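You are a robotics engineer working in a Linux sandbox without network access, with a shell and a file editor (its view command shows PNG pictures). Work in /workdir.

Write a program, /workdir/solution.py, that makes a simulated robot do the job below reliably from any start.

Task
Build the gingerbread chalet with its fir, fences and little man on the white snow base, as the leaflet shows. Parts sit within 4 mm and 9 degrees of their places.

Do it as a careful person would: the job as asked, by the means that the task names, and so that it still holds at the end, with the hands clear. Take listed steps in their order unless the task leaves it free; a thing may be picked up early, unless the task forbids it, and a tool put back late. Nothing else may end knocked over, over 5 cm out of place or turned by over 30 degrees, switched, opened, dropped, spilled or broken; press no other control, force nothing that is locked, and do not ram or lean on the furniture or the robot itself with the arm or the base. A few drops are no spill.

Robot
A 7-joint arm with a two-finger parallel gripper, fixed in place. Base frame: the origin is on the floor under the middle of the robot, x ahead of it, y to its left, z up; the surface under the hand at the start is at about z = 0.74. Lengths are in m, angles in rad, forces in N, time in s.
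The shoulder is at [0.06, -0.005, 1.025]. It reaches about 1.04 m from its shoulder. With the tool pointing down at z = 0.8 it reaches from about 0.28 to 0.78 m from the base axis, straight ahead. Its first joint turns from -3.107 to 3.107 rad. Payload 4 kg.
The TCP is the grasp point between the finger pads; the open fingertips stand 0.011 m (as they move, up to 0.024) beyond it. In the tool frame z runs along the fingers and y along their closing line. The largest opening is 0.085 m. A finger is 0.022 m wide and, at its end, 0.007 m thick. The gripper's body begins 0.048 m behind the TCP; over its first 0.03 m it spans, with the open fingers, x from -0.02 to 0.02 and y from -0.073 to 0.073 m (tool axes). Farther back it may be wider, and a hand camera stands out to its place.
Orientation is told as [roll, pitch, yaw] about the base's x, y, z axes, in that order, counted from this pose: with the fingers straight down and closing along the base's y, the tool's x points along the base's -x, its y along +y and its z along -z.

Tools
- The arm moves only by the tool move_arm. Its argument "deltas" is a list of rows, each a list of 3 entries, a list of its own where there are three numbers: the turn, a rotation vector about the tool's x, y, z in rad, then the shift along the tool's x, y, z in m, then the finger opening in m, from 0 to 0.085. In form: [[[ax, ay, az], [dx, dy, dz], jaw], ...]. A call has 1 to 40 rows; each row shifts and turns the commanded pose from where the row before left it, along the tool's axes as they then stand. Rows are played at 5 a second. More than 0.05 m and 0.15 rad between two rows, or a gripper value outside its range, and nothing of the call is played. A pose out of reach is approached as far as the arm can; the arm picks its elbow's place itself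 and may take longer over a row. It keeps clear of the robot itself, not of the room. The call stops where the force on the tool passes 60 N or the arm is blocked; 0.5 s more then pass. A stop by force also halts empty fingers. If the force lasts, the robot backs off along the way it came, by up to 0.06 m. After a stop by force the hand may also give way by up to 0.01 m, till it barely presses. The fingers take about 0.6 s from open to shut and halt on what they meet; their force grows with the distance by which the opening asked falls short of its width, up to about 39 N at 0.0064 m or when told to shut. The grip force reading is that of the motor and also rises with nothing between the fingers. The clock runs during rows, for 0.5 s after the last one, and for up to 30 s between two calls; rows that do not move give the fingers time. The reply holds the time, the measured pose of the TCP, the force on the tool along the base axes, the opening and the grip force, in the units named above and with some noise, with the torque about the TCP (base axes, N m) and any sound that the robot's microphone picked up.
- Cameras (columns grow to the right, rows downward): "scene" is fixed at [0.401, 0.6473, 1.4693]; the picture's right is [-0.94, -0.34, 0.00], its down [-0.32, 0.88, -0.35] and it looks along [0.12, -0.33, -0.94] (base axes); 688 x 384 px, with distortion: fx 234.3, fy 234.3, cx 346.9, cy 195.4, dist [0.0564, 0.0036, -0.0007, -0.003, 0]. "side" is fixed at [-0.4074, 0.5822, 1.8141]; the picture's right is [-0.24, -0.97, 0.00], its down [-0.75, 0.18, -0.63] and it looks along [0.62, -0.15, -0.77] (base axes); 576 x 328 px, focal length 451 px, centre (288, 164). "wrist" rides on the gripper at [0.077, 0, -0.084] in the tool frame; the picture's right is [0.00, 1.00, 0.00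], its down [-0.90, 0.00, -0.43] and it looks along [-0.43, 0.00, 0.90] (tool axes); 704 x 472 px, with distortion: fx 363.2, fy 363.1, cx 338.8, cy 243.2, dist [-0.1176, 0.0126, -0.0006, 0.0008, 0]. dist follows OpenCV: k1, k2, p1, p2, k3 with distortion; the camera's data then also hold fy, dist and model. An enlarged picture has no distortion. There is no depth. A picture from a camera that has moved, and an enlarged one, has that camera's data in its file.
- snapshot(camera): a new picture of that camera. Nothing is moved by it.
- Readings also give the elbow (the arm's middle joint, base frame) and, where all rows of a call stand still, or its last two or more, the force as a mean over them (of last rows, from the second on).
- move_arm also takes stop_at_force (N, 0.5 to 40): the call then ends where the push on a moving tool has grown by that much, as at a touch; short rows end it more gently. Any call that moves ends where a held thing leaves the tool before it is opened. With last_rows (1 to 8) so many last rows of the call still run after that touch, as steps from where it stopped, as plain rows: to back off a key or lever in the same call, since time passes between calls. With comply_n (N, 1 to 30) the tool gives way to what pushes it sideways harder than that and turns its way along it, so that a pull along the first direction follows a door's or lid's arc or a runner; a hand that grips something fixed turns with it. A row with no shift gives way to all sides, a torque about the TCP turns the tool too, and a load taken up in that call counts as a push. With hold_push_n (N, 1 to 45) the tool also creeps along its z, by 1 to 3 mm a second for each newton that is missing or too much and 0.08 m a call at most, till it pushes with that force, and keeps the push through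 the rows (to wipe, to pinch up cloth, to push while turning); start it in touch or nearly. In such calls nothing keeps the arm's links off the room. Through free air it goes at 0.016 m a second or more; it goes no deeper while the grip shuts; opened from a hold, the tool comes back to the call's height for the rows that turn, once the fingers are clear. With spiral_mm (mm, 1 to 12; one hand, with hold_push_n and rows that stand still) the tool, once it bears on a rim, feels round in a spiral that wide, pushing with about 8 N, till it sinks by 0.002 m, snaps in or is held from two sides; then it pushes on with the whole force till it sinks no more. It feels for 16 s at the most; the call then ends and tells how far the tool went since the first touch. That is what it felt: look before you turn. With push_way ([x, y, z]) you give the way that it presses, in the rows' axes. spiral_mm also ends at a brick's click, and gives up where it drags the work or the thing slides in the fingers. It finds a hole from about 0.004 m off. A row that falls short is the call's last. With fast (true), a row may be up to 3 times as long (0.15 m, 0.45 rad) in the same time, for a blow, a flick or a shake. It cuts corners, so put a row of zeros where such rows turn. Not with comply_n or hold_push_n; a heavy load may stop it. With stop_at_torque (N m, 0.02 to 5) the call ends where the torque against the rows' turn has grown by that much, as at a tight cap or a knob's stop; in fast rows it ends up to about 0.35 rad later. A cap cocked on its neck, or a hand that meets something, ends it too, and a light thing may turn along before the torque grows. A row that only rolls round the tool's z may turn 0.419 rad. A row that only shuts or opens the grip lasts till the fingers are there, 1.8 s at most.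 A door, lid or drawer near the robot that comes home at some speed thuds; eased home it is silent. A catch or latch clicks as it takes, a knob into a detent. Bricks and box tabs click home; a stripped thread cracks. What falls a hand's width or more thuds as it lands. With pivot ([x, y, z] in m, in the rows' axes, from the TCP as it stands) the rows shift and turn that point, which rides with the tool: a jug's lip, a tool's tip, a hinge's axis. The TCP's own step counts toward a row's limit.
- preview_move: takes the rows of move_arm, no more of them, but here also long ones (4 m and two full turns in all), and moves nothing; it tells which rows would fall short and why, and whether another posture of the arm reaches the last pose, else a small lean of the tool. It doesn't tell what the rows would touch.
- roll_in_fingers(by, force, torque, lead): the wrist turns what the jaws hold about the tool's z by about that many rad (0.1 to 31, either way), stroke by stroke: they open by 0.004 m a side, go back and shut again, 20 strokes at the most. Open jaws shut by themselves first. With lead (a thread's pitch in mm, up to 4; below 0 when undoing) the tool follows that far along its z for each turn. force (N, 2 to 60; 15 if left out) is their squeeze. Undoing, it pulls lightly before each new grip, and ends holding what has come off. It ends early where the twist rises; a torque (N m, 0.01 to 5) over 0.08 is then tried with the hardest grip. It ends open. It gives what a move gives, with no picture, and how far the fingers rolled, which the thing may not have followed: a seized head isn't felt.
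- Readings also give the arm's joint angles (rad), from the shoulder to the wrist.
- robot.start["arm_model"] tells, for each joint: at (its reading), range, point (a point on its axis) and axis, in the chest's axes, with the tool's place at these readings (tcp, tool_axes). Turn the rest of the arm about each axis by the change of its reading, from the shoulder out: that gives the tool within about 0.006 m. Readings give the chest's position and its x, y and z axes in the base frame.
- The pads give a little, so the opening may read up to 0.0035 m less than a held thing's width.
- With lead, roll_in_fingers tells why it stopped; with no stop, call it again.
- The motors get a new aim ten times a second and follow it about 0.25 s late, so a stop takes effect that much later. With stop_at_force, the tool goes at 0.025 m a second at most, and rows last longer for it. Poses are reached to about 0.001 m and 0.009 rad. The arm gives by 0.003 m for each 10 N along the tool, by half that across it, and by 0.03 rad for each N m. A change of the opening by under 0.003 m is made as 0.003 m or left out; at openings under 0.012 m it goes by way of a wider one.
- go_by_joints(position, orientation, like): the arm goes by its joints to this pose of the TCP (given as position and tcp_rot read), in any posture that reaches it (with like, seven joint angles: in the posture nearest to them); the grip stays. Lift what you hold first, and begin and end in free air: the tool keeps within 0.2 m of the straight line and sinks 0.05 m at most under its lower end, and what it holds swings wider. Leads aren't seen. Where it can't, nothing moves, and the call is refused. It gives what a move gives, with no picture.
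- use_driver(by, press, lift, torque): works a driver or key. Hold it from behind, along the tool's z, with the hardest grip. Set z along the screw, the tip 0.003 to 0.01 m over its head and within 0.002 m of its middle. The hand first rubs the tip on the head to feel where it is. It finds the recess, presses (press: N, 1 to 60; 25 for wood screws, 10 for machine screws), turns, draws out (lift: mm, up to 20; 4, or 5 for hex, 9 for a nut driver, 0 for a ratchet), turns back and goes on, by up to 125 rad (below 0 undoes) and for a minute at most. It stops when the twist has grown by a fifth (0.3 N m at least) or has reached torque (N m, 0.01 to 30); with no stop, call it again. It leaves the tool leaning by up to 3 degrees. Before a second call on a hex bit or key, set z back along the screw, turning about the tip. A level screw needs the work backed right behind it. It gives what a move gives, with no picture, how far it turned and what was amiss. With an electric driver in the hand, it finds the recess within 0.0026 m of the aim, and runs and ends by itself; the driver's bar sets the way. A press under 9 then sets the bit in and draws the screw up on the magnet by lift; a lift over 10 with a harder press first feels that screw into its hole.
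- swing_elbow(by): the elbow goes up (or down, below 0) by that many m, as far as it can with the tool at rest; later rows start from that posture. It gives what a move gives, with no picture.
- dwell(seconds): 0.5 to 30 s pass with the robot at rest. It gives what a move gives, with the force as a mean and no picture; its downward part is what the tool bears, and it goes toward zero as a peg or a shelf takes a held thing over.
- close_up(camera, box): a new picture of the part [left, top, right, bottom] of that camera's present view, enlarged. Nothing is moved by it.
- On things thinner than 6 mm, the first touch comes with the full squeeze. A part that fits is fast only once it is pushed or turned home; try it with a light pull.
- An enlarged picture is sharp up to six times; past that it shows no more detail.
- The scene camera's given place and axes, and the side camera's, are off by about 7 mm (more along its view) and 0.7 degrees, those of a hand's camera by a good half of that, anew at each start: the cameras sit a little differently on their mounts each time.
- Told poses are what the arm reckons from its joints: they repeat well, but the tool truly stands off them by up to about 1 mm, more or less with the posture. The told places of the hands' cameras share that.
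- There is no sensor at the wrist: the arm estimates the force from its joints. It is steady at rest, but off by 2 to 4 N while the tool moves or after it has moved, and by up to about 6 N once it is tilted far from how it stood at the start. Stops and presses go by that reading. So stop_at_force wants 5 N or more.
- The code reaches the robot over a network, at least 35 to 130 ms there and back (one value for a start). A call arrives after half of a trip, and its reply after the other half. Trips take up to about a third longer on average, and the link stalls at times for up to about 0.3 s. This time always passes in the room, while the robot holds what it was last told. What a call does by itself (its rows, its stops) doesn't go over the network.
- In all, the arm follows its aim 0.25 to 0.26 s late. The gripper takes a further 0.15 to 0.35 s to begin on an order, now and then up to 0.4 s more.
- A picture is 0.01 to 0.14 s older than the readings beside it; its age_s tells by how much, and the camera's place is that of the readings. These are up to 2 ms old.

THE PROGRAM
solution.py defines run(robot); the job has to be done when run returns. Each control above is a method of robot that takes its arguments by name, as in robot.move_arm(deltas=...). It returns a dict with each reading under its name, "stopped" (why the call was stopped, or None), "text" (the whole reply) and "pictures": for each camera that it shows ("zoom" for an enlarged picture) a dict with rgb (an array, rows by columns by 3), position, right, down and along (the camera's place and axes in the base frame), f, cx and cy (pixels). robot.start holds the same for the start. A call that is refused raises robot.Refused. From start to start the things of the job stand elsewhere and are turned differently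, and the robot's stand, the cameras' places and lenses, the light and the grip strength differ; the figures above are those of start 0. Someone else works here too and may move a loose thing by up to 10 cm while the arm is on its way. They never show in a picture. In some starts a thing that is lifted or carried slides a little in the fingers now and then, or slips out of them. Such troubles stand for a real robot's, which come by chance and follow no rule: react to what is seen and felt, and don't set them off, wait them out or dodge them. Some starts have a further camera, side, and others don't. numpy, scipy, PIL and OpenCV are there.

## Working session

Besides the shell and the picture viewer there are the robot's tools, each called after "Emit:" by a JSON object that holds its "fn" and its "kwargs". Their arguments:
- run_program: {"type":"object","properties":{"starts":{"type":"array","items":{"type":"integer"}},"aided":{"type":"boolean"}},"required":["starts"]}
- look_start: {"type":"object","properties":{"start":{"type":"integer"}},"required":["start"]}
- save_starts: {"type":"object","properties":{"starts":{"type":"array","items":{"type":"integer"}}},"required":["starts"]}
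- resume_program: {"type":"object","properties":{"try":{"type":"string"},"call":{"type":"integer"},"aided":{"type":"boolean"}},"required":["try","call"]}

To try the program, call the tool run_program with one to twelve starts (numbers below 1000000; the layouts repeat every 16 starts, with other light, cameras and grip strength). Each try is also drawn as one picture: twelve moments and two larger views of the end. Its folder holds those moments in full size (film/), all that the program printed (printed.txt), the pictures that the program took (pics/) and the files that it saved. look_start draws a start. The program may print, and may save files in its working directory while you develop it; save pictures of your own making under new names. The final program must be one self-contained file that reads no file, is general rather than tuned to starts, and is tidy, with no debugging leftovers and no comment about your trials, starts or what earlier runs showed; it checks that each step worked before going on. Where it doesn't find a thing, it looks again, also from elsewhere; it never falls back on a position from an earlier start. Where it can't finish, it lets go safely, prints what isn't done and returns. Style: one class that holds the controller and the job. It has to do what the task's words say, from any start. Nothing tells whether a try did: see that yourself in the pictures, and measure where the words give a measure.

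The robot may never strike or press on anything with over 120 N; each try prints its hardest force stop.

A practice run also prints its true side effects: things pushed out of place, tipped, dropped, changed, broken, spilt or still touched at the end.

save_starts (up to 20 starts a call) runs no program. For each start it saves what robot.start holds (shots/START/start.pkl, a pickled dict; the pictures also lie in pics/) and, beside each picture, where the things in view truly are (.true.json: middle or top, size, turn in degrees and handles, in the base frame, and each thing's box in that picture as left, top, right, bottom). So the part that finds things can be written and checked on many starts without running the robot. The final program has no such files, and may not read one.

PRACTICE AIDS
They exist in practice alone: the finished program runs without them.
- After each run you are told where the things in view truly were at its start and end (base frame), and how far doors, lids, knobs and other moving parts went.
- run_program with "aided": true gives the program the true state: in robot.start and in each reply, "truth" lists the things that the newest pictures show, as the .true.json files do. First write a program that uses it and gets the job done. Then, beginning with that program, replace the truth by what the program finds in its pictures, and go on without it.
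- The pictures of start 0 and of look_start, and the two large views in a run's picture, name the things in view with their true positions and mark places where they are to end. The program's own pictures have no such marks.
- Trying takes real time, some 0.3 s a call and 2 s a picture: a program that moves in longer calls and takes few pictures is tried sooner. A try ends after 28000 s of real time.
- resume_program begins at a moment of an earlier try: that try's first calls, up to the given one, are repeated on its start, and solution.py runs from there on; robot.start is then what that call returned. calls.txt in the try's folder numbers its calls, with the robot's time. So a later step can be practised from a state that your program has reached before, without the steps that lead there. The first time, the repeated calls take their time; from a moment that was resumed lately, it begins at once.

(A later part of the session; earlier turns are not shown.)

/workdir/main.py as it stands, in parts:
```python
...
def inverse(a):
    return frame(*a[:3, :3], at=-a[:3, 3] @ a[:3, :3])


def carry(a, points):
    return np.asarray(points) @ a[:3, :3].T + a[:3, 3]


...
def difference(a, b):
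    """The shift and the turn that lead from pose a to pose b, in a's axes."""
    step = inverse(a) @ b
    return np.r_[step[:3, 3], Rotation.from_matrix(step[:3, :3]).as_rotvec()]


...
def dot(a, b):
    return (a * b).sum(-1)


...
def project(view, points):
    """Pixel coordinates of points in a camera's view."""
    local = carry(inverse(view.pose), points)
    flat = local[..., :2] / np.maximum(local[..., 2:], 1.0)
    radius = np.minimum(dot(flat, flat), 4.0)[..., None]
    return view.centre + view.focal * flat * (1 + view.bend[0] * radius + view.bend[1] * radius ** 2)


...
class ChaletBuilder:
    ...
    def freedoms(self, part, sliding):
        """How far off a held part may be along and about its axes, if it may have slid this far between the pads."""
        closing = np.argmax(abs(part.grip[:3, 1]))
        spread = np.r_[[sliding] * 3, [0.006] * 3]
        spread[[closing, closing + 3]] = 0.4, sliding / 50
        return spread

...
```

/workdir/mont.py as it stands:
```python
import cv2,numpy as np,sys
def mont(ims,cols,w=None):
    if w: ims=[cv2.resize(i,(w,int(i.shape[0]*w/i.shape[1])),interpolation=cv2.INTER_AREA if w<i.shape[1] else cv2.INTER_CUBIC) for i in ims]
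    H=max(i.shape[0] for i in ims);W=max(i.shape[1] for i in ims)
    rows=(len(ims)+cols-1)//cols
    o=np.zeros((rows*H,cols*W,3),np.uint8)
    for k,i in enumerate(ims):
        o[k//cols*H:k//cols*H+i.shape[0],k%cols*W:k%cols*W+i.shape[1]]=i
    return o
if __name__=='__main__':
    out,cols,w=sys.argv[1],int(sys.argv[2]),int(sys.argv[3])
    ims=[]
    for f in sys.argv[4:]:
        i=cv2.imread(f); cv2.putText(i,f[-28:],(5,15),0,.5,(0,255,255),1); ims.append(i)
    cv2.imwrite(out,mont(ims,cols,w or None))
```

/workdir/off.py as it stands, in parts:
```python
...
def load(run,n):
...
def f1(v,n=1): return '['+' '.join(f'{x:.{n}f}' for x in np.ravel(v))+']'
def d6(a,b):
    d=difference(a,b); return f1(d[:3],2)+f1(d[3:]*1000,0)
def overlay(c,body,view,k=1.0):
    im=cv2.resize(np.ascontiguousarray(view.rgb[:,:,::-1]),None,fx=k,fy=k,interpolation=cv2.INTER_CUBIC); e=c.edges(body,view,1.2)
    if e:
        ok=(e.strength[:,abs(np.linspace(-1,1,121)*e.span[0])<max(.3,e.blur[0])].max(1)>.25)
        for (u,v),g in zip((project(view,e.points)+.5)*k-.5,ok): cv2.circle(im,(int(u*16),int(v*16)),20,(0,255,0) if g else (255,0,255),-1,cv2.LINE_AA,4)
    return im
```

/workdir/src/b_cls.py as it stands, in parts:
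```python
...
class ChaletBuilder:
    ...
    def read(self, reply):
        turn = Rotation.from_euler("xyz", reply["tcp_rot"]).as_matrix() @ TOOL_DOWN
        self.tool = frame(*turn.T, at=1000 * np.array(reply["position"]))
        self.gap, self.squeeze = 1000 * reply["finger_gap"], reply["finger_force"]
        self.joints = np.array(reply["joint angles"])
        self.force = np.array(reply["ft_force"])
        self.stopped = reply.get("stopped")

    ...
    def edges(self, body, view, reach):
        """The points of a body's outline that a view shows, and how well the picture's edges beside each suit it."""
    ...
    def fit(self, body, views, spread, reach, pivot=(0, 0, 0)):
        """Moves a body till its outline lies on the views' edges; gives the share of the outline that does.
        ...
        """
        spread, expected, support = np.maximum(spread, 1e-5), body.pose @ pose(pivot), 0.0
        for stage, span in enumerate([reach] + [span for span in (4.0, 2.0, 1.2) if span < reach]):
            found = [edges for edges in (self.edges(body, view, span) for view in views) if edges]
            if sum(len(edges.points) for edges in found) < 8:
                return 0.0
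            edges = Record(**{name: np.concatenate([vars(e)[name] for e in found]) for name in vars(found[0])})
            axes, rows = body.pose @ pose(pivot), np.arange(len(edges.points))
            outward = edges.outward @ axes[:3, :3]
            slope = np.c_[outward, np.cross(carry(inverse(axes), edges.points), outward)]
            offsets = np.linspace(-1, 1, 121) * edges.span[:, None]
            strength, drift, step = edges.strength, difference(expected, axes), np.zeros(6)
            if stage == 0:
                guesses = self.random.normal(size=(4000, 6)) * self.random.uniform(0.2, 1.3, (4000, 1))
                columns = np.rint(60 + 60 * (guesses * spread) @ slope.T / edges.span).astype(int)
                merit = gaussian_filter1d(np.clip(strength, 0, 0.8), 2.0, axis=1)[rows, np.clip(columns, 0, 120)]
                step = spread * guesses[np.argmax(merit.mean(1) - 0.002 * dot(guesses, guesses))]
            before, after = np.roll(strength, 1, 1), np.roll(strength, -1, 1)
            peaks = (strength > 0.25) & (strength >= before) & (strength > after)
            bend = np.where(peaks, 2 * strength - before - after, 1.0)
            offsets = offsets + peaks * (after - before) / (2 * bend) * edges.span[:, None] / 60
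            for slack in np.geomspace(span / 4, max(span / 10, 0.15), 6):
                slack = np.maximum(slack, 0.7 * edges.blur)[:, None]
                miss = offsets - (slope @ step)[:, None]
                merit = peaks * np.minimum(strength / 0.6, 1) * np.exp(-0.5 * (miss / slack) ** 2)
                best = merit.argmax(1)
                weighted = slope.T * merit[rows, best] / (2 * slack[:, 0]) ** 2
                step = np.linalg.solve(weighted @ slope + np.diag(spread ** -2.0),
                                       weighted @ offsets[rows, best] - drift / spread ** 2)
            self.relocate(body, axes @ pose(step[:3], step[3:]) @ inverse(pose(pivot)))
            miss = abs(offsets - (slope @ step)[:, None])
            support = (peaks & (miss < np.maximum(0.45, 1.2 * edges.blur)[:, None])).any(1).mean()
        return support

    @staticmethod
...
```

```bash
cd /workdir && cat src/c_job.py
```

```text
    # ------------------------------------------------------------------------------ planning

    @staticmethod
    def grips(kind):
        """The ways to hold a part, each with a cost, the tool's pose in the part's axes and the width held."""
        thickness = 2 * SHAPES[kind].high[2]
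        tilts = np.radians(np.arange(-50, 51, 10))
        x_axis, y_axis, z_axis = np.eye(3)
        holds = []
        if kind == "candy":
            holds = [(abs(tilt) + 0.1 * k, x_axis, (0, 0, 0), tilt, depth - 7.5 * abs(np.sin(tilt)), 2 * CANDY_RADIUS)
                     for tilt in tilts for k, depth in enumerate((3.5, 2.2))]
        for cost, spot, depths in FACE_GRIPS.get(kind, ()):
            holds += [(cost + 0.1 * k + abs(tilt), z_axis, (*spot, 0), tilt, depth, thickness)
                      for tilt in tilts for k, depth in enumerate(depths)]
        for cost, spot, width, depths in EDGE_GRIPS.get(kind, ()):
            holds += [(cost + 0.1 * k + abs(tilt), x_axis, (0, *spot), tilt, depth, width)
                      for tilt in tilts for k, depth in enumerate(depths)]
        if kind == "roof":
            for end, height, tilt in product((-1, 1), (25, 35, 48, 62), np.radians((25, 35, 45, 55, 65))):
                corner = max(7.5 * np.cos(tilt), 11 * np.cos(tilt) - 3.5 * np.sin(tilt))
                spot = (end * (47.8 + corner), height, 0)
                holds.append((0.6 + tilt + height / 200, z_axis, spot, -end * tilt, 0, thickness))
            holds += [(0.5 + abs(abs(tilt) - 0.7), y_axis, (0, 39, 0), tilt, 7, ROOF_WIDTH)
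                      for tilt in tilts if abs(tilt) > 0.4]
        for (cost, closing, spot, tilt, depth, width), side in product(holds, (-1, 1)):
            way = pose(turn=closing * tilt)[:3, :3] @ -(z_axis if closing is y_axis else y_axis)
            tool = frame(np.cross(side * closing, way), side * closing, way, spot + (depth - fingertip(width)) * way)
            askew = tool[2 if closing is y_axis else 1, 0] * (-0.3 if closing is y_axis else 1.5)
            yield Record(cost=cost + max(0.0, askew), tool=tool, width=width)

    @staticmethod
    def gates(part, spot):
        """The tight spots on a part's way down to a spot."""
        if spot.place is not None or part.kind == "candy":
            return GATES[part.kind]
        return [gate(RAIL_HEIGHT, (0, 0, part.shape.high[2]), lean=0.26)]

    def way_in(self, part, spot):
        """The direction from which a part comes to a spot, and the distance from which it must keep to it."""
        return (spot.pose @ inverse(spot.stance))[:3, 1], max([0.0] + [each.height for each in self.gates(part, spot)])

    def effort(self, part, spot, grip, things):
        """How awkward a grip is on a part at a spot (a cost), or None where it is out of reach or has no room."""
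        tool, (way, entry) = spot.pose @ grip.tool, self.way_in(part, spot)
        lifted = [shifted(tool, way * by) for by in (entry / 2, entry + HOVER)]
        backed = [tool @ pose((0, 0, -by)) for by in (0, 20, BACK_OFF)]
        postures = []
        for end in (tool, lifted[-1], backed[-1]):
            postures.append(self.posture(end))
            if postures[-1] is None:
                return None
        opened = min(WIDEST, grip.width + (TAKING_ROOM if spot.place is None else LEAVING_ROOM))
        room, itself = 4.5, [solid(part.shape, spot.pose)]
        for poses, gap, bodies in ((backed, opened, things + itself), (lifted, grip.width, things)):
            for end in poses:
                room = clearance(hand(end, gap), bodies, room)
                if room < 1.5:
                    return None
        strain = max(max(0.0, 0.5 - q[3]) + max(0.0, q[5] - 1.8) + max(0.0, abs(q[6]) - 2.6) for q in postures)
        eye = (lifted[-1] @ self.mount)[:3, 3]
        sight = carry(spot.pose, part.shape.points[::20]) + way * (entry + 2) - eye
        hidden = (first_hits(things, eye, unit(sight))[1] < np.linalg.norm(sight, axis=1) - 3).mean()
        return 0.1 * (4.5 - room) + 0.3 * strain + 0.005 * abs(postures[0][6]) + 2 * hidden

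    def stopovers(self, part):
        """The poses in which a part can be set down in an empty stand, to be gripped anew."""
        stances = [np.eye(4)]
        if part.kind == "roof":
            stances += [pose((side * 39, 58, 0), (0, 0, side * np.pi / 2)) for side in (-1, 1)]
        if part.kind == "candy":
            return []
        stands = [other.stand for other in self.parts if other is part or other.place is not None
                  and (part.kind, other.kind) == ("roof", "wall")]
        return [Record(pose=stand @ facing @ stance, stance=stance, place=None)
                for stand, facing, stance in product(stands, (np.eye(4), ABOUT_FACE), stances)]

    def plan(self, part, place):
        """The first leg of the easiest way to bring a part to its place, if need be by way of stands; or None."""
        things, grips = self.obstacles(part), sorted(self.grips(part.kind), key=lambda grip: grip.cost)
        places = [place, place @ ABOUT_FACE] if part.kind in TWO_FACED else [place]
        stance = inverse(UPRIGHT) if part.kind == "roof" else np.eye(4)
        spots = [Record(pose=part.pose, stance=inverse(UPRIGHT) @ part.pose, place=None)]
        spots += [Record(pose=self.base.pose @ place, stance=stance, place=place) for place in places]
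        goals = range(1, len(spots))
        spots += self.stopovers(part)
        effort = lru_cache(None)(lambda spot, k: self.effort(part, spots[spot], grips[k], things))

        def leg(known, other):
            best = (np.inf, None)
            for k, grip in enumerate(grips):
                if grip.cost < best[0] and effort(known, k) is not None and effort(other, k) is not None:
                    best = min(best, (grip.cost + effort(known, k) + effort(other, k), k))
            return best

        onward = {goal: 0.0 for goal in goals}
        for _ in range(3):
            cost, k, spot = min((first + rest, k or 0, spot) for spot, rest in onward.items()
                                for first, k in [leg(0, spot)])
            if cost < np.inf:
                return Record(cost=cost, grip=grips[k].tool, width=grips[k].width, goal=spots[spot])
            onward = {stop: min(2 + rest + leg(spot, stop)[0] for spot, rest in onward.items())
                      for stop in range(goals[-1] + 1, len(spots)) if stop not in onward}
            onward = {stop: rest for stop, rest in onward.items() if rest < np.inf}
            if not onward:
                break
        return None

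    def best_order(self, parts, places):
        """The order of a step's places in which its parts are the easiest to put in."""
        def cost(order):
            poses, total = [part.pose for part in parts], 0.0
            for part, place in zip(parts, order):
                plan = self.plan(part, place)
                total += plan.cost if plan else 100.0
                part.pose = self.base.pose @ place
            for part, where in zip(parts, poses):
                part.pose = where
            return total

        return min((places, places[::-1]), key=cost) if len(places) > 1 else places

    # ------------------------------------------------------------------------------ handling

    def outline_of(self, body, grow=8.0):
        """Points that frame a body in a picture."""
        corners = carry(body.pose, body.shape.corners)
        return np.vstack([corners + grow * np.array(way) for way in product((-1, 1), repeat=3)])

    def grasp(self, part, width):
        """Shuts the fingers on a part, again and again, till they hold it lightly. Tells whether they do.

        The parts break or dent under a full grip, and the force that one closing gives scatters.
        """
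        for attempt in range(16):
            short = 0.75 if part.kind.endswith("fir") else min(0.8 + 0.04 * attempt, 0.9 if width < 9 else 1.1)
            self.set_jaw(width - short)
            if self.squeeze >= min(3.2, 4.4 - 0.2 * attempt):
                return abs(self.gap - width) < 2
            self.set_jaw(width + 5)
        return False

    def freedoms(self, part, sliding):
        """How far off a held part may be along and about its axes, if it may have slid this far between the pads."""
        closing = np.argmax(abs(part.grip[:3, 1]))
        spread = np.r_[[sliding] * 3, [0.006] * 3]
        spread[[closing, closing + 3]] = 0.4, sliding / 50
        return spread

    def watch(self, part, points=None):
        """Looks how the held part sits in the fingers. Gives the view and the share of its outline that is seen."""
        part.pose = self.tool @ inverse(part.grip)
        outline = self.outline_of(part, 5)
        view = self.look(outline if points is None else np.vstack([outline, points]))
        self.fit(part, [view], self.freedoms(part, 0.2), 2.5, part.grip[:3, 3])
        support = self.fit(part, [view], self.freedoms(part, 1.5), 5, part.grip[:3, 3])
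        part.grip = inverse(part.pose) @ self.tool
        return view, support

    def pick(self, part, plan):
        if not self.travel(part.pose @ plan.grip @ pose((0, 0, -BACK_OFF)), plan.width + TAKING_ROOM):
            return False
        view = self.look(self.outline_of(part))
        spread = (2, 0.3, 2, 0.02, 0.02, 0) if part.kind != "candy" else (2, 0.5, 2, 0, 0.02, 0)
        support = self.fit(part, [view], spread, 7)
        take = part.pose @ plan.grip
        self.follow([take @ pose((0, 0, -BACK_OFF))])
        if not self.follow([take], step=10, stop_at_force=12) or not self.grasp(part, plan.width):
            return False
        self.held, part.grip = part, inverse(part.pose) @ self.tool
        self.watch(part)
        self.follow([shifted(self.aim, 25 * UP)], step=6)
        self.watch(part)
        return True

    def seat_of(self, goal):
        """The axes of a goal's seat as it stands now: y along the way out of it."""
        return (goal.pose if goal.place is None else self.base.pose @ goal.place) @ inverse(goal.stance)

    def holding(self, part, goal, where):
        """The tool's pose that has the held part at this pose in the axes of its seat."""
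        return self.seat_of(goal) @ where @ goal.stance @ part.grip

    def study(self, part, goal, reach):
        """Looks at the held part and the base in one picture, so that their errors cancel."""
        view, support = self.watch(part, self.outline_of(solid(part.shape, self.seat_of(goal) @ goal.stance), 25))
        if goal.place is not None:
            self.fit(self.base, [view], (1.5, 1.5, 0.3, 0.001, 0.001, 0.01), reach)
        return support

    def threading(self, part, goal, tight, aside):
        """The tool's poses that take the held part through a tight spot, leaning as far as there is room."""
        things = self.obstacles(part)
        end = np.sign((goal.stance @ part.grip @ self.mount)[0, 3])
        for share, face in product((1.0, 0.7, 0.4, 0.0), tight.faces):
            corner = tight.corner * (end, 1, face)
            towards = np.array([end * tight.wall * (tight.tilt > 0), 0, face * (share * tight.lean > 0)])

            def dipped(depth, along, across, tilt, lean):
                at = corner + aside + (0, tight.height - depth, tight.beside) + towards * (along, 0, across)
                turn = pose(turn=(face * lean * share * tight.lean, 0, 0)) @ pose(turn=(0, 0, -end * tilt * tight.tilt))
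                return self.holding(part, goal, pose(at) @ turn @ pose(-corner))

            lowest = dipped(2, 0, 0, 1, 1)
            if self.posture(lowest) is not None and clearance(hand(lowest, self.gap), things) > 2.5:
                break
        stages = [(-3, 0, 0, 0, 0), (-3, -1, -1, 1, 1), (1.4, -1, -1, 1, 1)]
        if tight.tilt:
            stages += [(1.4, 0.8, -1, 1, 1), (1.6, 0.6, -1, 0, 1)]
        if share * tight.lean:
            stages += [(1.6, 0.3, 0.5, 0, 1), (3.0, 0.2, 0.4, 0, 0)]
        stages = np.array(stages + [(3.5, 0, 0, 0, 0)])
        legs = []
        for before, after in zip(stages, stages[1:]):
            count = int(abs(after - before) @ (0.4, 0, 0, 20 * tight.tilt, 20 * tight.lean)) + 1
            legs.append([dipped(*stage) for stage in np.linspace(before, after, count + 1)[1:]])
        return dipped(*stages[0]), legs

    def thread(self, part, goal, tight):
        """Takes the held part through a tight spot; where it is pushed back in the fingers, it tries anew."""
        for attempt in range(7):
            aside = self.random.normal(size=3) * (1, 0, 1) * min(0.2 * attempt, 0.6)
            start, legs = self.threading(part, goal, tight, aside)
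            if not self.follow([start] + legs[0], step=8) or not self.settle(legs[0][-1], 0.5):
                return False
            correction = self.aim[:3, 3] - legs[0][-1][:3, 3]
            path = [shifted(tool, correction) for leg in legs[1:] for tool in leg + leg[-1:]]
            if not self.follow(path):
                return False
            grip = part.grip
            self.watch(part)
            rise = (goal.stance @ grip @ inverse(part.grip) @ inverse(goal.stance))[1, 3]
            if rise < 1.2:
                return True
            if not self.follow([shifted(self.aim, 6 * self.seat_of(goal)[:3, 1])], step=3):
                return False
            self.study(part, goal, 2)
        return False

    def put(self, part, plan):
        goal = plan.goal
        entry = self.way_in(part, goal)[1]
        if not self.travel(self.holding(part, goal, pose((0, entry + HOVER, 0)))):
            return False
        self.study(part, goal, 6)
        self.follow([self.holding(part, goal, pose((0, entry + 5, 0)))], step=8)
        self.study(part, goal, 2)
        for tight in self.gates(part, goal):
            self.thread(part, goal, tight)
        self.follow([self.holding(part, goal, pose((0, 0.5, 0)))], step=3)
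        self.set_jaw(plan.width + LEAVING_ROOM)
        part.pose, part.place, self.held = self.seat_of(goal) @ goal.stance, goal.place, None
        self.follow([self.aim @ pose((0, 0, -BACK_OFF))], step=12)
        view = self.look(self.outline_of(part))
        self.fit(part, [view], (1, 2, 1, 0.02, 0.01, 0.02), 6)
        return True

    def build(self):
        if not self.survey():
            print("Not done: the snow base and its board were not found.")
            return
        for kind, _, _, places in STEPS:
            parts = [part for part in self.parts if part.kind == kind]
            for part, place in zip(parts, self.best_order(parts, places)):
                for _ in range(3):
                    plan = self.plan(part, place)
                    if plan and self.pick(part, plan):
                        self.put(part, plan)
                    if part.place is not None:
                        break
        self.withdraw()


def run(robot):
    ChaletBuilder(robot).build()
```

```bash
cd /workdir && cat src/dev.py src/exp1.py mk.py off.py t4.py; ls; ls runs
```

```text
import pickle, time, traceback
STOP_AFTER = None
def f1(v, n=1): return '[' + ' '.join(f'{x:.{n}f}' for x in np.ravel(v)) + ']'
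def d6(a, b):
    d = difference(a, b); return f1(d[:3], 2) + f1(d[3:] * 1000, 0)
def overlay(c, body, view):
    im = np.ascontiguousarray(view.rgb[:, :, ::-1]); e = c.edges(body, view, 1.2)
    if e:
        ok = (e.strength[:, abs(np.linspace(-1, 1, 121) * e.span[0]) < max(.3, e.blur[0])].max(1) > .25)
        for (u, v), g in zip(project(view, e.points), ok):
            cv2.circle(im, (int(u * 16), int(v * 16)), 24, (0, 255, 0) if g else (255, 0, 255), -1, cv2.LINE_AA, 4)
    return im
class Resumed:
    def __init__(s, robot):
        first = pickle.load(open('/workdir/shots/0/start.pkl', 'rb'))
        print('resumed keys', sorted(robot.start))
        s.robot = robot; s.start = {**first, **robot.start, 'pictures': first['pictures']}
        s.wrist = robot.snapshot(camera='wrist'); s.start['pictures'] = {**first['pictures'], **s.wrist['pictures']}
    def __getattr__(s, n): return getattr(s.robot, n)
class Dev(ChaletBuilder):
    def __init__(s, robot):
        s.f = open('log.txt', 'w'); s.nfit = s.nlook = 0; s.clock = 0; s.truth = {}; s.ncall = -1; s.t0 = time.time()
        if 'arm_model' not in robot.start or 'wrist' not in robot.start.get('pictures', {}):
            robot = Resumed(robot)
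        super().__init__(robot)
    def log(s, *a): print(f'{s.clock:5.0f}', *a, file=s.f, flush=True)
    def read(s, r):
        super().read(r); s.clock = r['clock']; s.reply = r; s.see(r)
        t = r.get('text', '')
        if r.get('stopped') and 'as much as was asked' not in r['stopped'] or r.get('sound') or 'sound' in t.lower() or 'heard' in t.lower(): s.log('TEXT', r.get('stopped'), '|', r.get('sound'), [l for l in t.split('\n') if 'sound' in l.lower() or 'heard' in l.lower()])
    def see(s, r):
        s.ncall += 1
        if r.get('truth'): s.truth = r['truth']
    def view_of(s, picture, where=None):
        v = ChaletBuilder.view_of(picture, where); v.rgb = np.asarray(picture['rgb']); return v
    def look(s, points=None):
        v = super().look(points); s.ncall += 1; s.nlook += 1; v.n = s.nlook
        cv2.imwrite(f'L{v.n:03d}.png', v.rgb[:, :, ::-1]); return v
    def follow(s, path, jaw=None, step=35.0, rest=0, **o):
        ok = super().follow(path, jaw, step, rest, **o)
        if not ok or VERBOSE:
            s.log(f' mv c{s.ncall}', ok, f1(s.tool[:3, 3]), 'err', (f1(s.tool[:3, 3] - path[-1][:3, 3]) + f1(1000 * difference(path[-1], s.tool)[3:], 0)) if path else '', 'F', f1(s.force), f'gap {s.gap:.1f}', s.reply.get('finger_force'), o)
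        return ok
    def state(s):
        return dict(board=s.board and s.board.pose, base=s.base and s.base.pose, parts=[(p.pose, p.place, p.lost, p.grip) for p in s.parts], rails=[r.pose for r in s.rails], mount=s.mount, held=([k for k, p in enumerate(s.parts) if p is s.held] + [None])[0])
    def restore(s, path):
        st = pickle.load(open(path, 'rb'))['state']; s.mount = st['mount']
        s.board = solid(BOARD, st['board'], 'board'); s.base = solid(BASE, st['base'], 'snow'); s.lay_out()
        for p, (a, b, c, d) in zip(s.parts, st['parts']): p.pose, p.place, p.lost, p.grip = a, b, c, d
    def fit(s, body, views, spread, reach, pivot=(0, 0, 0)):
        name = 'base' if body is s.base else 'board' if body is s.board else body.kind
        who = name if name in ('base', 'board') else [k for k, p in enumerate(s.parts) if p is body][0]
        s.nfit += 1; before = body.pose
        pickle.dump(dict(state=s.state(), who=who, spread=spread, reach=reach, pivot=pivot, views=[dict(n=v.n, pose=v.pose, focal=v.focal, centre=v.centre, tool=v.tool, gap=s.gap) for v in views]), open(f'F{s.nfit:03d}.pk', 'wb'))
        r = super().fit(body, views, spread, reach, pivot)
        n = sum(len(e.points) for e in (s.edges(body, v, 1.2) for v in views) if e)
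        s.log(f'fit{s.nfit} L{[v.n for v in views]} {name}{"*" if body is s.held else ""} {r:.2f}/{n}', d6(before, body.pose))
        if views: cv2.imwrite(f'F{s.nfit:03d}.jpg', overlay(s, body, views[0]))
        return r
    def calibrate(s):
        m = s.mount; super().calibrate(); s.log('mount', d6(m, s.mount), 'base', f1(s.base.pose[:3, 3]))
    def settle(s, target, within):
        n = s.ncall; r = super().settle(target, within); s.log(' settle', s.ncall - n, f1(s.tool[:3, 3] - target[:3, 3]), f1(1000 * difference(target, s.tool)[3:], 0), 'F', f1(s.force)); return r
    def grasp(s, part, width):
        s.gr = []; r = super().grasp(part, width); s.log(' grasp', r, *s.gr); return r
    def set_jaw(s, jaw):
        super().set_jaw(jaw); s.gr = getattr(s, 'gr', []) + [f'{s.gap:.1f}/{s.squeeze:.1f}'] * int(s.squeeze > .3)
    def thread(s, part, goal, tight):
        s.log(f' THREAD c{s.ncall}', tight.height); r = super().thread(part, goal, tight); s.log(' THREAD ->', r); return r
    def watch(s, part, points=None):
        g = part.grip; r = super().watch(part, points); s.log(f' watch {r[1]:.2f}', d6(np.eye(4), g @ inverse(part.grip)), 'F', f1(s.force), f'{s.gap:.1f}/{s.squeeze:.1f}'); return r
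    def pick(s, part, plan):
        g = plan.grip; s.log(f'PICK c{s.ncall}', part.kind, f1(g[:3, 3], 0), f1(g[:3, 2], 2), f1(g[:3, 0], 2), f'cost {plan.cost:.2f}', plan.goal.place is not None, f'real {time.time() - s.t0:.0f}')
        return super().pick(part, plan)
    def put(s, part, plan):
        s.log(f'PUT c{s.ncall}', part.kind); r = super().put(part, plan); s.log('PUT ->', r)
        if STOP_AFTER == part.kind: raise KeyboardInterrupt
        return r
VERBOSE = False
def run(robot):
    c = Dev(robot)
    try: c.build()
    except KeyboardInterrupt: pass
    except Exception: c.log(traceback.format_exc()); print(traceback.format_exc()[-600:])
    c.log('END', f'real {time.time() - c.t0:.0f}')

def run(robot):
    c = Dev(robot); c.restore('/workdir/runs/010_start0/F009.pk'); c.survey = lambda: True
    try: c.build()
    except KeyboardInterrupt: pass
    except Exception: c.log(traceback.format_exc()); print(traceback.format_exc()[-600:])
    c.log('END', f'real {time.time() - c.t0:.0f}')
import sys
main=''.join(open('src/'+f).read() for f in ('a_geo.py','b_cls.py','c_job.py'))
open('main.py','w').write(main)
extra=''.join(open('src/'+f+'.py').read() for f in sys.argv[1:])
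open('solution.py','w').write(main+extra)
import pickle,sys,cv2,numpy as np
import main
from main import *
from mont import mont
class R:
    def __init__(s,n=0): s.start=pickle.load(open(f'shots/{n}/start.pkl','rb'))
def load(run,n):
    d=pickle.load(open(f'runs/{run}/F{n:03d}.pk','rb')); st=d['state']
    c=ChaletBuilder(R()); c.mount=st['mount']
    c.base=solid(BASE,st['base'],'snow')
    if st['board'] is not None:
        c.board=solid(BOARD,st['board'],'board'); c.lay_out()
        for p,(a,b,l,g) in zip(c.parts,st['parts']): p.pose,p.place,p.lost,p.grip=a,b,l,g
    views=[]
    for v in d['views']:
        rgb=cv2.imread(f"runs/{run}/L{v['n']:03d}.png")[:,:,::-1]
        w=c.view_of(dict(rgb=rgb,f=v['focal'],cx=v['centre'][0]+.5,cy=v['centre'][1]+.5),v['pose']); w.rgb=rgb; w.tool=v['tool']; w.gap=v['gap']; w.hand=hand(v['tool'],v['gap'],False); views.append(w)
    body=c.base if d['who']=='base' else c.board if d['who']=='board' else c.parts[d['who']]
    if st.get('held') is not None: c.held=c.parts[st['held']]
    return c,body,views,d
def wire(view,bodies,k=1.5,im=None):
    if im is None: im=cv2.resize(np.ascontiguousarray(view.rgb[:,:,::-1]),None,fx=k,fy=k,interpolation=cv2.INTER_CUBIC)
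    for body in bodies:
        s=body.shape
        for loop in s.loops:
            for z,col in ((s.low[2],(255,255,0)),(s.high[2],(0,255,255))):
                p=(project(view,carry(body.pose,np.c_[loop,np.full(len(loop),z)]))+.5)*k-.5
                cv2.polylines(im,[np.int32(p*16)],True,col,1,cv2.LINE_AA,4)
    return im
def f1(v,n=1): return '['+' '.join(f'{x:.{n}f}' for x in np.ravel(v))+']'
def d6(a,b):
    d=difference(a,b); return f1(d[:3],2)+f1(d[3:]*1000,0)
def overlay(c,body,view,k=1.0):
    im=cv2.resize(np.ascontiguousarray(view.rgb[:,:,::-1]),None,fx=k,fy=k,interpolation=cv2.INTER_CUBIC); e=c.edges(body,view,1.2)
    if e:
        ok=(e.strength[:,abs(np.linspace(-1,1,121)*e.span[0])<max(.3,e.blur[0])].max(1)>.25)
        for (u,v),g in zip((project(view,e.points)+.5)*k-.5,ok): cv2.circle(im,(int(u*16),int(v*16)),20,(0,255,0) if g else (255,0,255),-1,cv2.LINE_AA,4)
    return im
from off import *
c,b,vs,d=load('018_start0',2); grip=b.grip; ims=[]
for n in (2,4,6,9,12,14,17):
    c,b,vs,d=load('018_start0',n); v=vs[0]; b.grip=grip; b.pose=p=v.tool@inverse(grip)
    c.fit(b,[v],c.freedoms(b,.05),2.5,grip[:3,3]); a=d6(p,b.pose)
    s=c.fit(b,[v],c.freedoms(b,1.5),5,grip[:3,3]); print(n,a,d6(p,b.pose),round(s,2),'corner',f1(carry(inverse(p)@b.pose,(-45,0,0))-(-45,0,0),2))
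    im=overlay(c,b,v,1.8); u=int(project(v,carry(b.pose,(0,50,0)))[0]*1.8); ims.append(im[:,u-130:u+130])
cv2.imwrite('v/g1.png',mont(ims,7))
a.txt
cal14.npy
cal14b.npy
cal_multi.pk
calib0.py
calib1.py
calib2.py
calib3.py
fing1.py
layouts.py
lib0.py
m1.py
m2.py
main.py
meas.py
mk.py
mont.py
off.py
pics
rect1.py
runs
shots
solution.py
src
start0
t1.py
t2.py
t3.py
t4.py
t5.py
tplan.py
truth.py
tspot.py
v
002_start3
003_start14
004_start14
005_start14
006_start14
007_start14
008_start0
008_start2
008_start7
008_start8
009_start0
010_start0
011_start0
012_start0
013_start0
014_start0
015_start0
016_start0
017_start0
018_start0
```

View /workdir/start0/pics/000_scene.png

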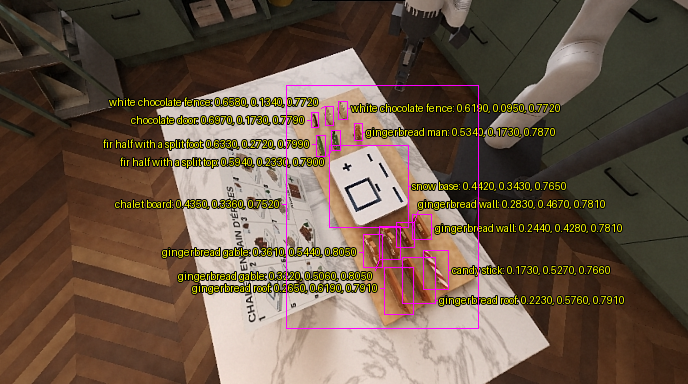

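```bash
cd /workdir && cut -c1-190 runs/018_start0/log.txt | head -60; ls runs/018_start0 | head -80 | tr '\n' ' '
```

```text
   60 PICK c0 gable [0 87 0] [0.00 -1.00 0.00] [-1.00 0.00 0.00] cost 0.01 True real 1
   68 fit1 L[1] gable 0.94/107 [1.26 -0.09 0.60][-4 1 0]
   73  grasp True 9.7/4.0
   73 fit2 L[2] gable* 0.59/141 [0.11 0.06 0.51][-3 -2 0]
   73 fit3 L[2] gable* 0.69/117 [1.93 0.18 -0.05][1 -3 34]
   73  watch 0.69 [2.04 0.24 0.46][-2 -5 34] F [1.2 0.2 -0.6] 9.7/4.0
   75 fit4 L[3] gable* 0.72/120 [0.19 -0.03 -0.14][-0 -4 2]
   75 fit5 L[3] gable* 0.73/113 [1.96 -0.87 -0.09][1 0 17]
   75  watch 0.73 [2.15 -0.90 -0.22][1 -4 18] F [-0.1 -0.8 -2.0] 9.7/3.9
   75 PUT c11 gable
   83 fit6 L[4] gable* 0.59/113 [0.16 -0.05 0.09][-1 0 1]
   83 fit7 L[4] gable* 0.75/121 [1.72 0.32 -0.20][2 1 1]
   83  watch 0.75 [1.88 0.27 -0.11][1 2 2] F [1.3 0.4 -2.1] 9.7/4.3
   83 fit8 L[4] base 0.94/584 [-0.22 0.18 -0.36][-0 0 0]
   84 fit9 L[5] gable* 0.60/121 [-0.04 0.02 -0.13][2 0 -1]
   84 fit10 L[5] gable* 0.74/124 [-1.95 -0.87 0.20][-2 1 -14]
   84  watch 0.74 [-2.00 -0.85 0.06][0 1 -15] F [0.3 0.7 -0.8] 9.7/3.7
   84 fit11 L[5] base 0.92/531 [0.19 0.16 -0.32][-0 -0 -1]
   84  THREAD c17 12.0
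   88  settle 1 [-0.1 0.5 -0.4] [-1 -1 1] F [1.1 0.5 -1.5]
   92 fit12 L[6] gable* 0.69/117 [0.02 -0.06 0.02][-2 4 1]
   92 fit13 L[6] gable* 0.74/125 [-2.62 1.28 0.27][-2 2 -22]
   92  watch 0.74 [-2.60 1.21 0.30][-4 6 -20] F [1.4 -0.3 -1.3] 9.7/3.7
   93 fit14 L[7] gable* 0.62/130 [-0.08 -0.01 0.08][-1 -0 -1]
   93 fit15 L[7] gable* 0.83/140 [0.54 -0.99 -0.01][-1 -1 -8]
   93  watch 0.83 [0.46 -1.00 0.07][-2 -2 -9] F [0.1 0.4 -2.8] 9.7/4.3
   93 fit16 L[7] base 0.91/534 [0.18 -0.19 0.08][-0 0 -1]
  100  settle 5 [-0.3 0.5 0.3] [4 1 -4] F [1.3 0.7 -3.1]
  104 fit17 L[8] gable* 0.86/135 [-0.04 0.01 0.04][-1 -1 -0]
  104 fit18 L[8] gable* 0.87/136 [-0.22 0.10 0.06][-1 -0 -1]
  104  watch 0.87 [-0.27 0.11 0.10][-2 -2 -2] F [0.2 0.3 -0.9] 9.7/4.1
  104  THREAD -> True
  108 fit19 L[9] gable 0.87/120 [0.18 2.13 -0.42][6 2 -23]
  108 PUT -> True
  108 PICK c35 gable [0 87 0] [0.00 -1.00 0.00] [-1.00 0.00 0.00] cost 0.01 True real 58
  113 fit20 L[10] gable 0.94/105 [1.21 -0.11 0.54][-3 1 0]
  119 Traceback (most recent call last):
  File "solution.py", line 1133, in run
    try: c.build()
         ~~~~~~~^^
  File "solution.py", line 1034, in build
    if plan and self.pick(part, plan):
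                ~~~~~~~~~^^^^^^^^^^^^
  File "solution.py", line 1118, in pick
    return super().pick(part, plan)
           ~~~~~~~~~~~~^^^^^^^^^^^^
  File "solution.py", line 935, in pick
    if not self.follow([take], step=10, stop_at_force=12) or not self.grasp(part, plan.width):
                                                                 ~~~~~~~~~~^^^^^^^^^^^^^^^^^^
  File "solution.py", line 1109, in grasp
    s.gr = []; r = super().grasp(part, width); s.log(' grasp', r, *s.gr); return r
                   ~~~~~~~~~~~~~^^^^^^^^^^^^^
  File "solution.py", line 907, in grasp
    self.set_jaw(width + 5)
    ~~~~~~~~~~~~^^^^^^^^^^^
  File "solution.py", line 1111, in set_jaw
    super().set_jaw(jaw); s.gr = getattr(s, 'gr', []) + [f'{s.gap:.1f}/{s.squeeze:.1f}'] * (s.gap - jaw > -.01 and s.squeeze > .3)
                                                        ~~~~~~~~~~~~~~~~~~~~~~~~~~~~~~~~~^~~~~~~~~~~~~~~~~~~~~~~~~~~~~~~~~~~~~~~~~
TypeError: can't multiply sequence by non-int of type 'numpy.bool'

F001.jpg F001.pk F002.jpg F002.pk F003.jpg F003.pk F004.jpg F004.pk F005.jpg F005.pk F006.jpg F006.pk F007.jpg F007.pk F008.jpg F008.pk F009.jpg F009.pk F010.jpg F010.pk F011.jpg F011.pk F012.jpg F012.pk F013.jpg F013.pk F014.jpg F014.pk F015.jpg F015.pk F016.jpg F016.pk F017.jpg F017.pk F018.jpg F018.pk F019.jpg F019.pk F020.jpg F020.pk L001.png L002.png L003.png L004.png L005.png L006.png L007.png L008.png L009.png L010.png calls.txt film film.png log.txt pics printed.txt solution.py 
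```

```bash
cd /workdir && cat > t6.py <<'E'
from off import *
ims=[]
for n in (1,2,4,6):
    c,b,vs,d=load('018_start0',n); v=vs[0]
    ims.append(cv2.resize(np.ascontiguousarray(v.rgb[:,:,::-1]),None,fx=1,fy=1)); print(v.rgb.shape, v.focal)
cv2.imwrite('v/g1.png',mont(ims,2))
E
python3 t6.py; cat mont.py
```

```text
(474, 704, 3) 640.2
(474, 704, 3) 490.6
(474, 704, 3) 494.8
(474, 704, 3) 396.6
import cv2,numpy as np,sys
def mont(ims,cols,w=None):
    if w: ims=[cv2.resize(i,(w,int(i.shape[0]*w/i.shape[1])),interpolation=cv2.INTER_AREA if w<i.shape[1] else cv2.INTER_CUBIC) for i in ims]
    H=max(i.shape[0] for i in ims);W=max(i.shape[1] for i in ims)
    rows=(len(ims)+cols-1)//cols
    o=np.zeros((rows*H,cols*W,3),np.uint8)
    for k,i in enumerate(ims):
        o[k//cols*H:k//cols*H+i.shape[0],k%cols*W:k%cols*W+i.shape[1]]=i
    return o
if __name__=='__main__':
    out,cols,w=sys.argv[1],int(sys.argv[2]),int(sys.argv[3])
    ims=[]
    for f in sys.argv[4:]:
        i=cv2.imread(f); cv2.putText(i,f[-28:],(5,15),0,.5,(0,255,255),1); ims.append(i)
    cv2.imwrite(out,mont(ims,cols,w or None))
```

View /workdir/v/g1.png

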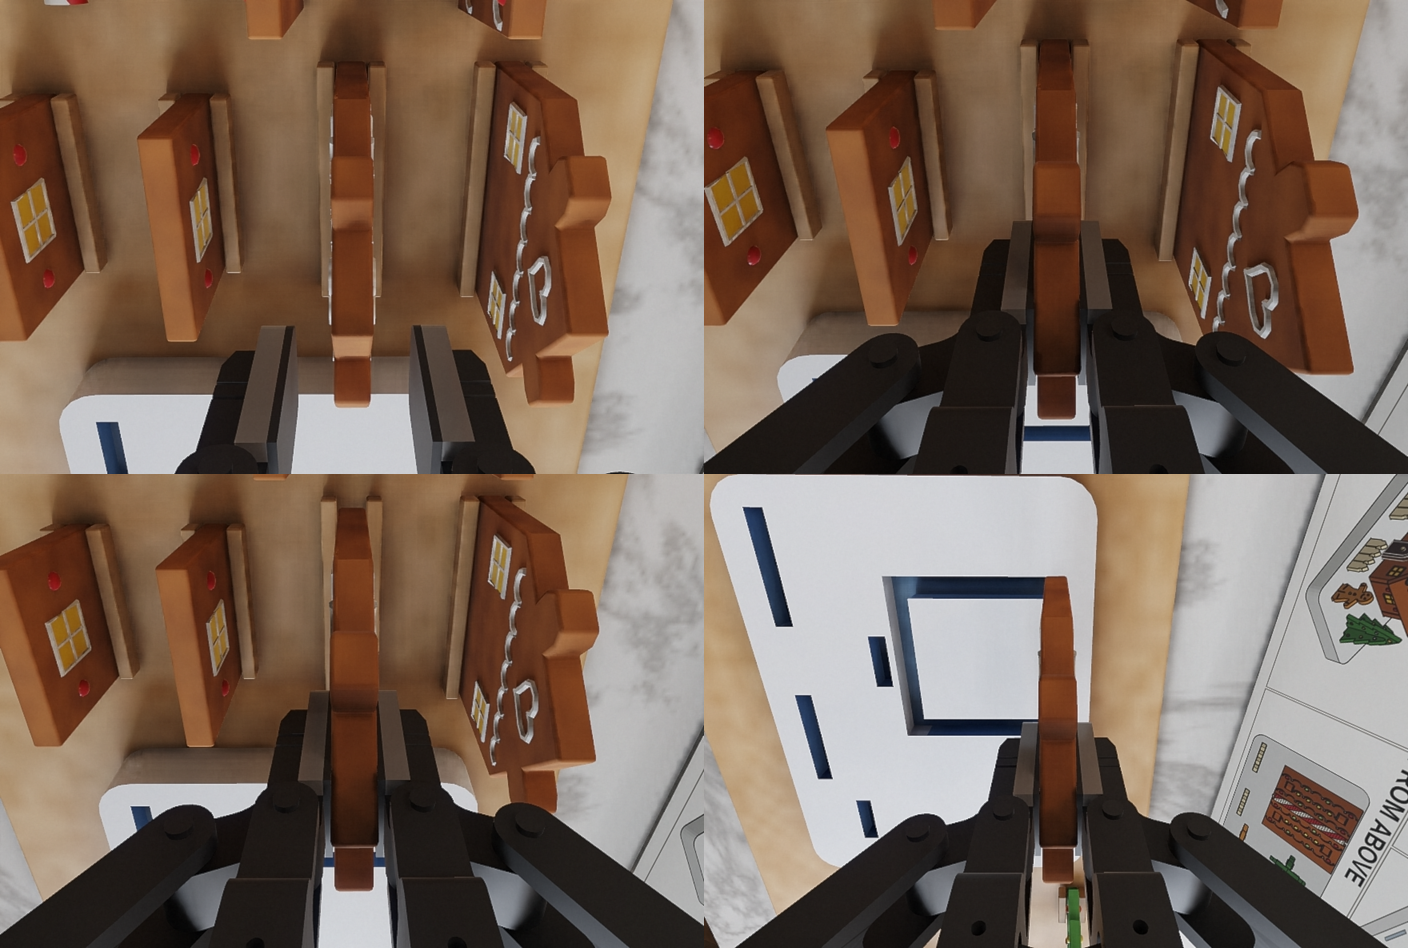

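```bash
cd /workdir && python3 - <<'E'
s=open('src/b_cls.py').read()
old=s[s.index("            outward = edges.outward @ axes[:3, :3]\n"):s.index("            before, after = np.roll(strength, 1, 1)")]
new='''            outward = edges.outward @ axes[:3, :3]
            outward[abs(outward) < 0.12] = 0
            slope = np.c_[outward, np.cross(carry(inverse(axes), edges.points), outward)]
            say = dot(slope @ np.linalg.inv(slope.T @ slope + np.diag(0.3 / spread ** 2)), slope) + 1e-4
            offsets = np.linspace(-1, 1, 121) * edges.span[:, None]
            strength, drift, step = edges.strength, difference(expected, axes), np.zeros(6)
            if stage == 0:
                step = spread * self.best_guess(strength, 60 * slope * spread / edges.span[:, None], say)
'''
s=s.replace(old,new)
s=s.replace("""            support = (peaks & (miss < np.maximum(0.45, 1.2 * edges.blur)[:, None])).any(1).mean()
        return support
""","""            support = np.average((peaks & (miss < np.maximum(0.45, 1.2 * edges.blur)[:, None])).any(1), weights=say)
        return support

    def best_guess(self, strength, slope, say):
        \"\"\"Tries motions at random and gives the one that puts the outline's points on the strongest edges.\"\"\"
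        merit, best = gaussian_filter1d(np.clip(strength, 0, 0.8), 2.0, axis=1), np.zeros(6)
        for kept in (0.0, 0.4, 0.6, 0.7):
            guesses = self.random.normal(size=(1500, 6)) * self.random.uniform(0.2, 1.4, (1500, 1))
            guesses = np.vstack([best, np.where(self.random.random(guesses.shape) < kept, best, guesses)])
            columns = np.clip(np.rint(60 + guesses @ slope.T).astype(int), 0, 120)
            best = guesses[np.argmax(merit[np.arange(len(slope)), columns] @ say / say.sum()
                                     - 0.004 * dot(guesses, guesses))]
        return best
""")
open('src/b_cls.py','w').write(s)
E
python3 mk.py dev exp1
cat > t4.py <<'E'
from off import *
c,b,vs,d=load('018_start0',1); p=b.pose; s=c.fit(b,vs,d['spread'],d['reach']); print('pre',d6(p,b.pose),s); rest=b.pose
c,b,vs,d=load('018_start0',20); p=b.pose; s=c.fit(b,vs,d['spread'],d['reach']); print('pre',d6(p,b.pose),s)
c,b,vs,d=load('018_start0',2); grip=inverse(rest)@vs[0].tool; ims=[]
for n in (2,4,6,9,12,14,17):
    c,b,vs,d=load('018_start0',n); v=vs[0]; b.grip=grip; b.pose=p=v.tool@inverse(grip)
    s=c.fit(b,[v],c.freedoms(b,1.5),5,grip[:3,3]); print(n,d6(p,b.pose),round(s,2),'corner',f1(carry(inverse(p)@b.pose,(-45,0,0))-(-45,0,0),2))
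    im=overlay(c,b,v,1.8); u=int(project(v,carry(b.pose,(0,50,0)))[0]*1.8); ims.append(im[:,u-100:u+100])
cv2.imwrite('v/g1.png',mont(ims,7))
E
python3 t4.py
```

```text
pre [1.17 0.03 0.60][-4 1 0] 0.9326434972086206
pre [-0.65 -0.03 0.93][-8 1 0] 0.7481461669448798
2 [0.17 0.26 0.49][-3 -2 4] 0.66 corner [0.17 0.09 0.40]
4 [0.32 -0.58 -0.04][0 -2 -14] 0.87 corner [0.32 0.04 -0.13]
6 [0.83 -0.80 0.14][-1 0 -4] 0.78 corner [0.83 -0.60 0.16]
9 [0.73 -0.50 0.26][-1 -2 -3] 0.77 corner [0.73 -0.38 0.15]
12 [1.59 -0.51 0.40][-3 1 13] 0.89 corner [1.60 -1.08 0.43]
14 [-0.39 -0.16 0.61][-5 1 -12] 0.69 corner [-0.39 0.38 0.64]
17 [1.36 -0.57 0.51][-5 -1 9] 0.87 corner [1.36 -0.99 0.47]
```

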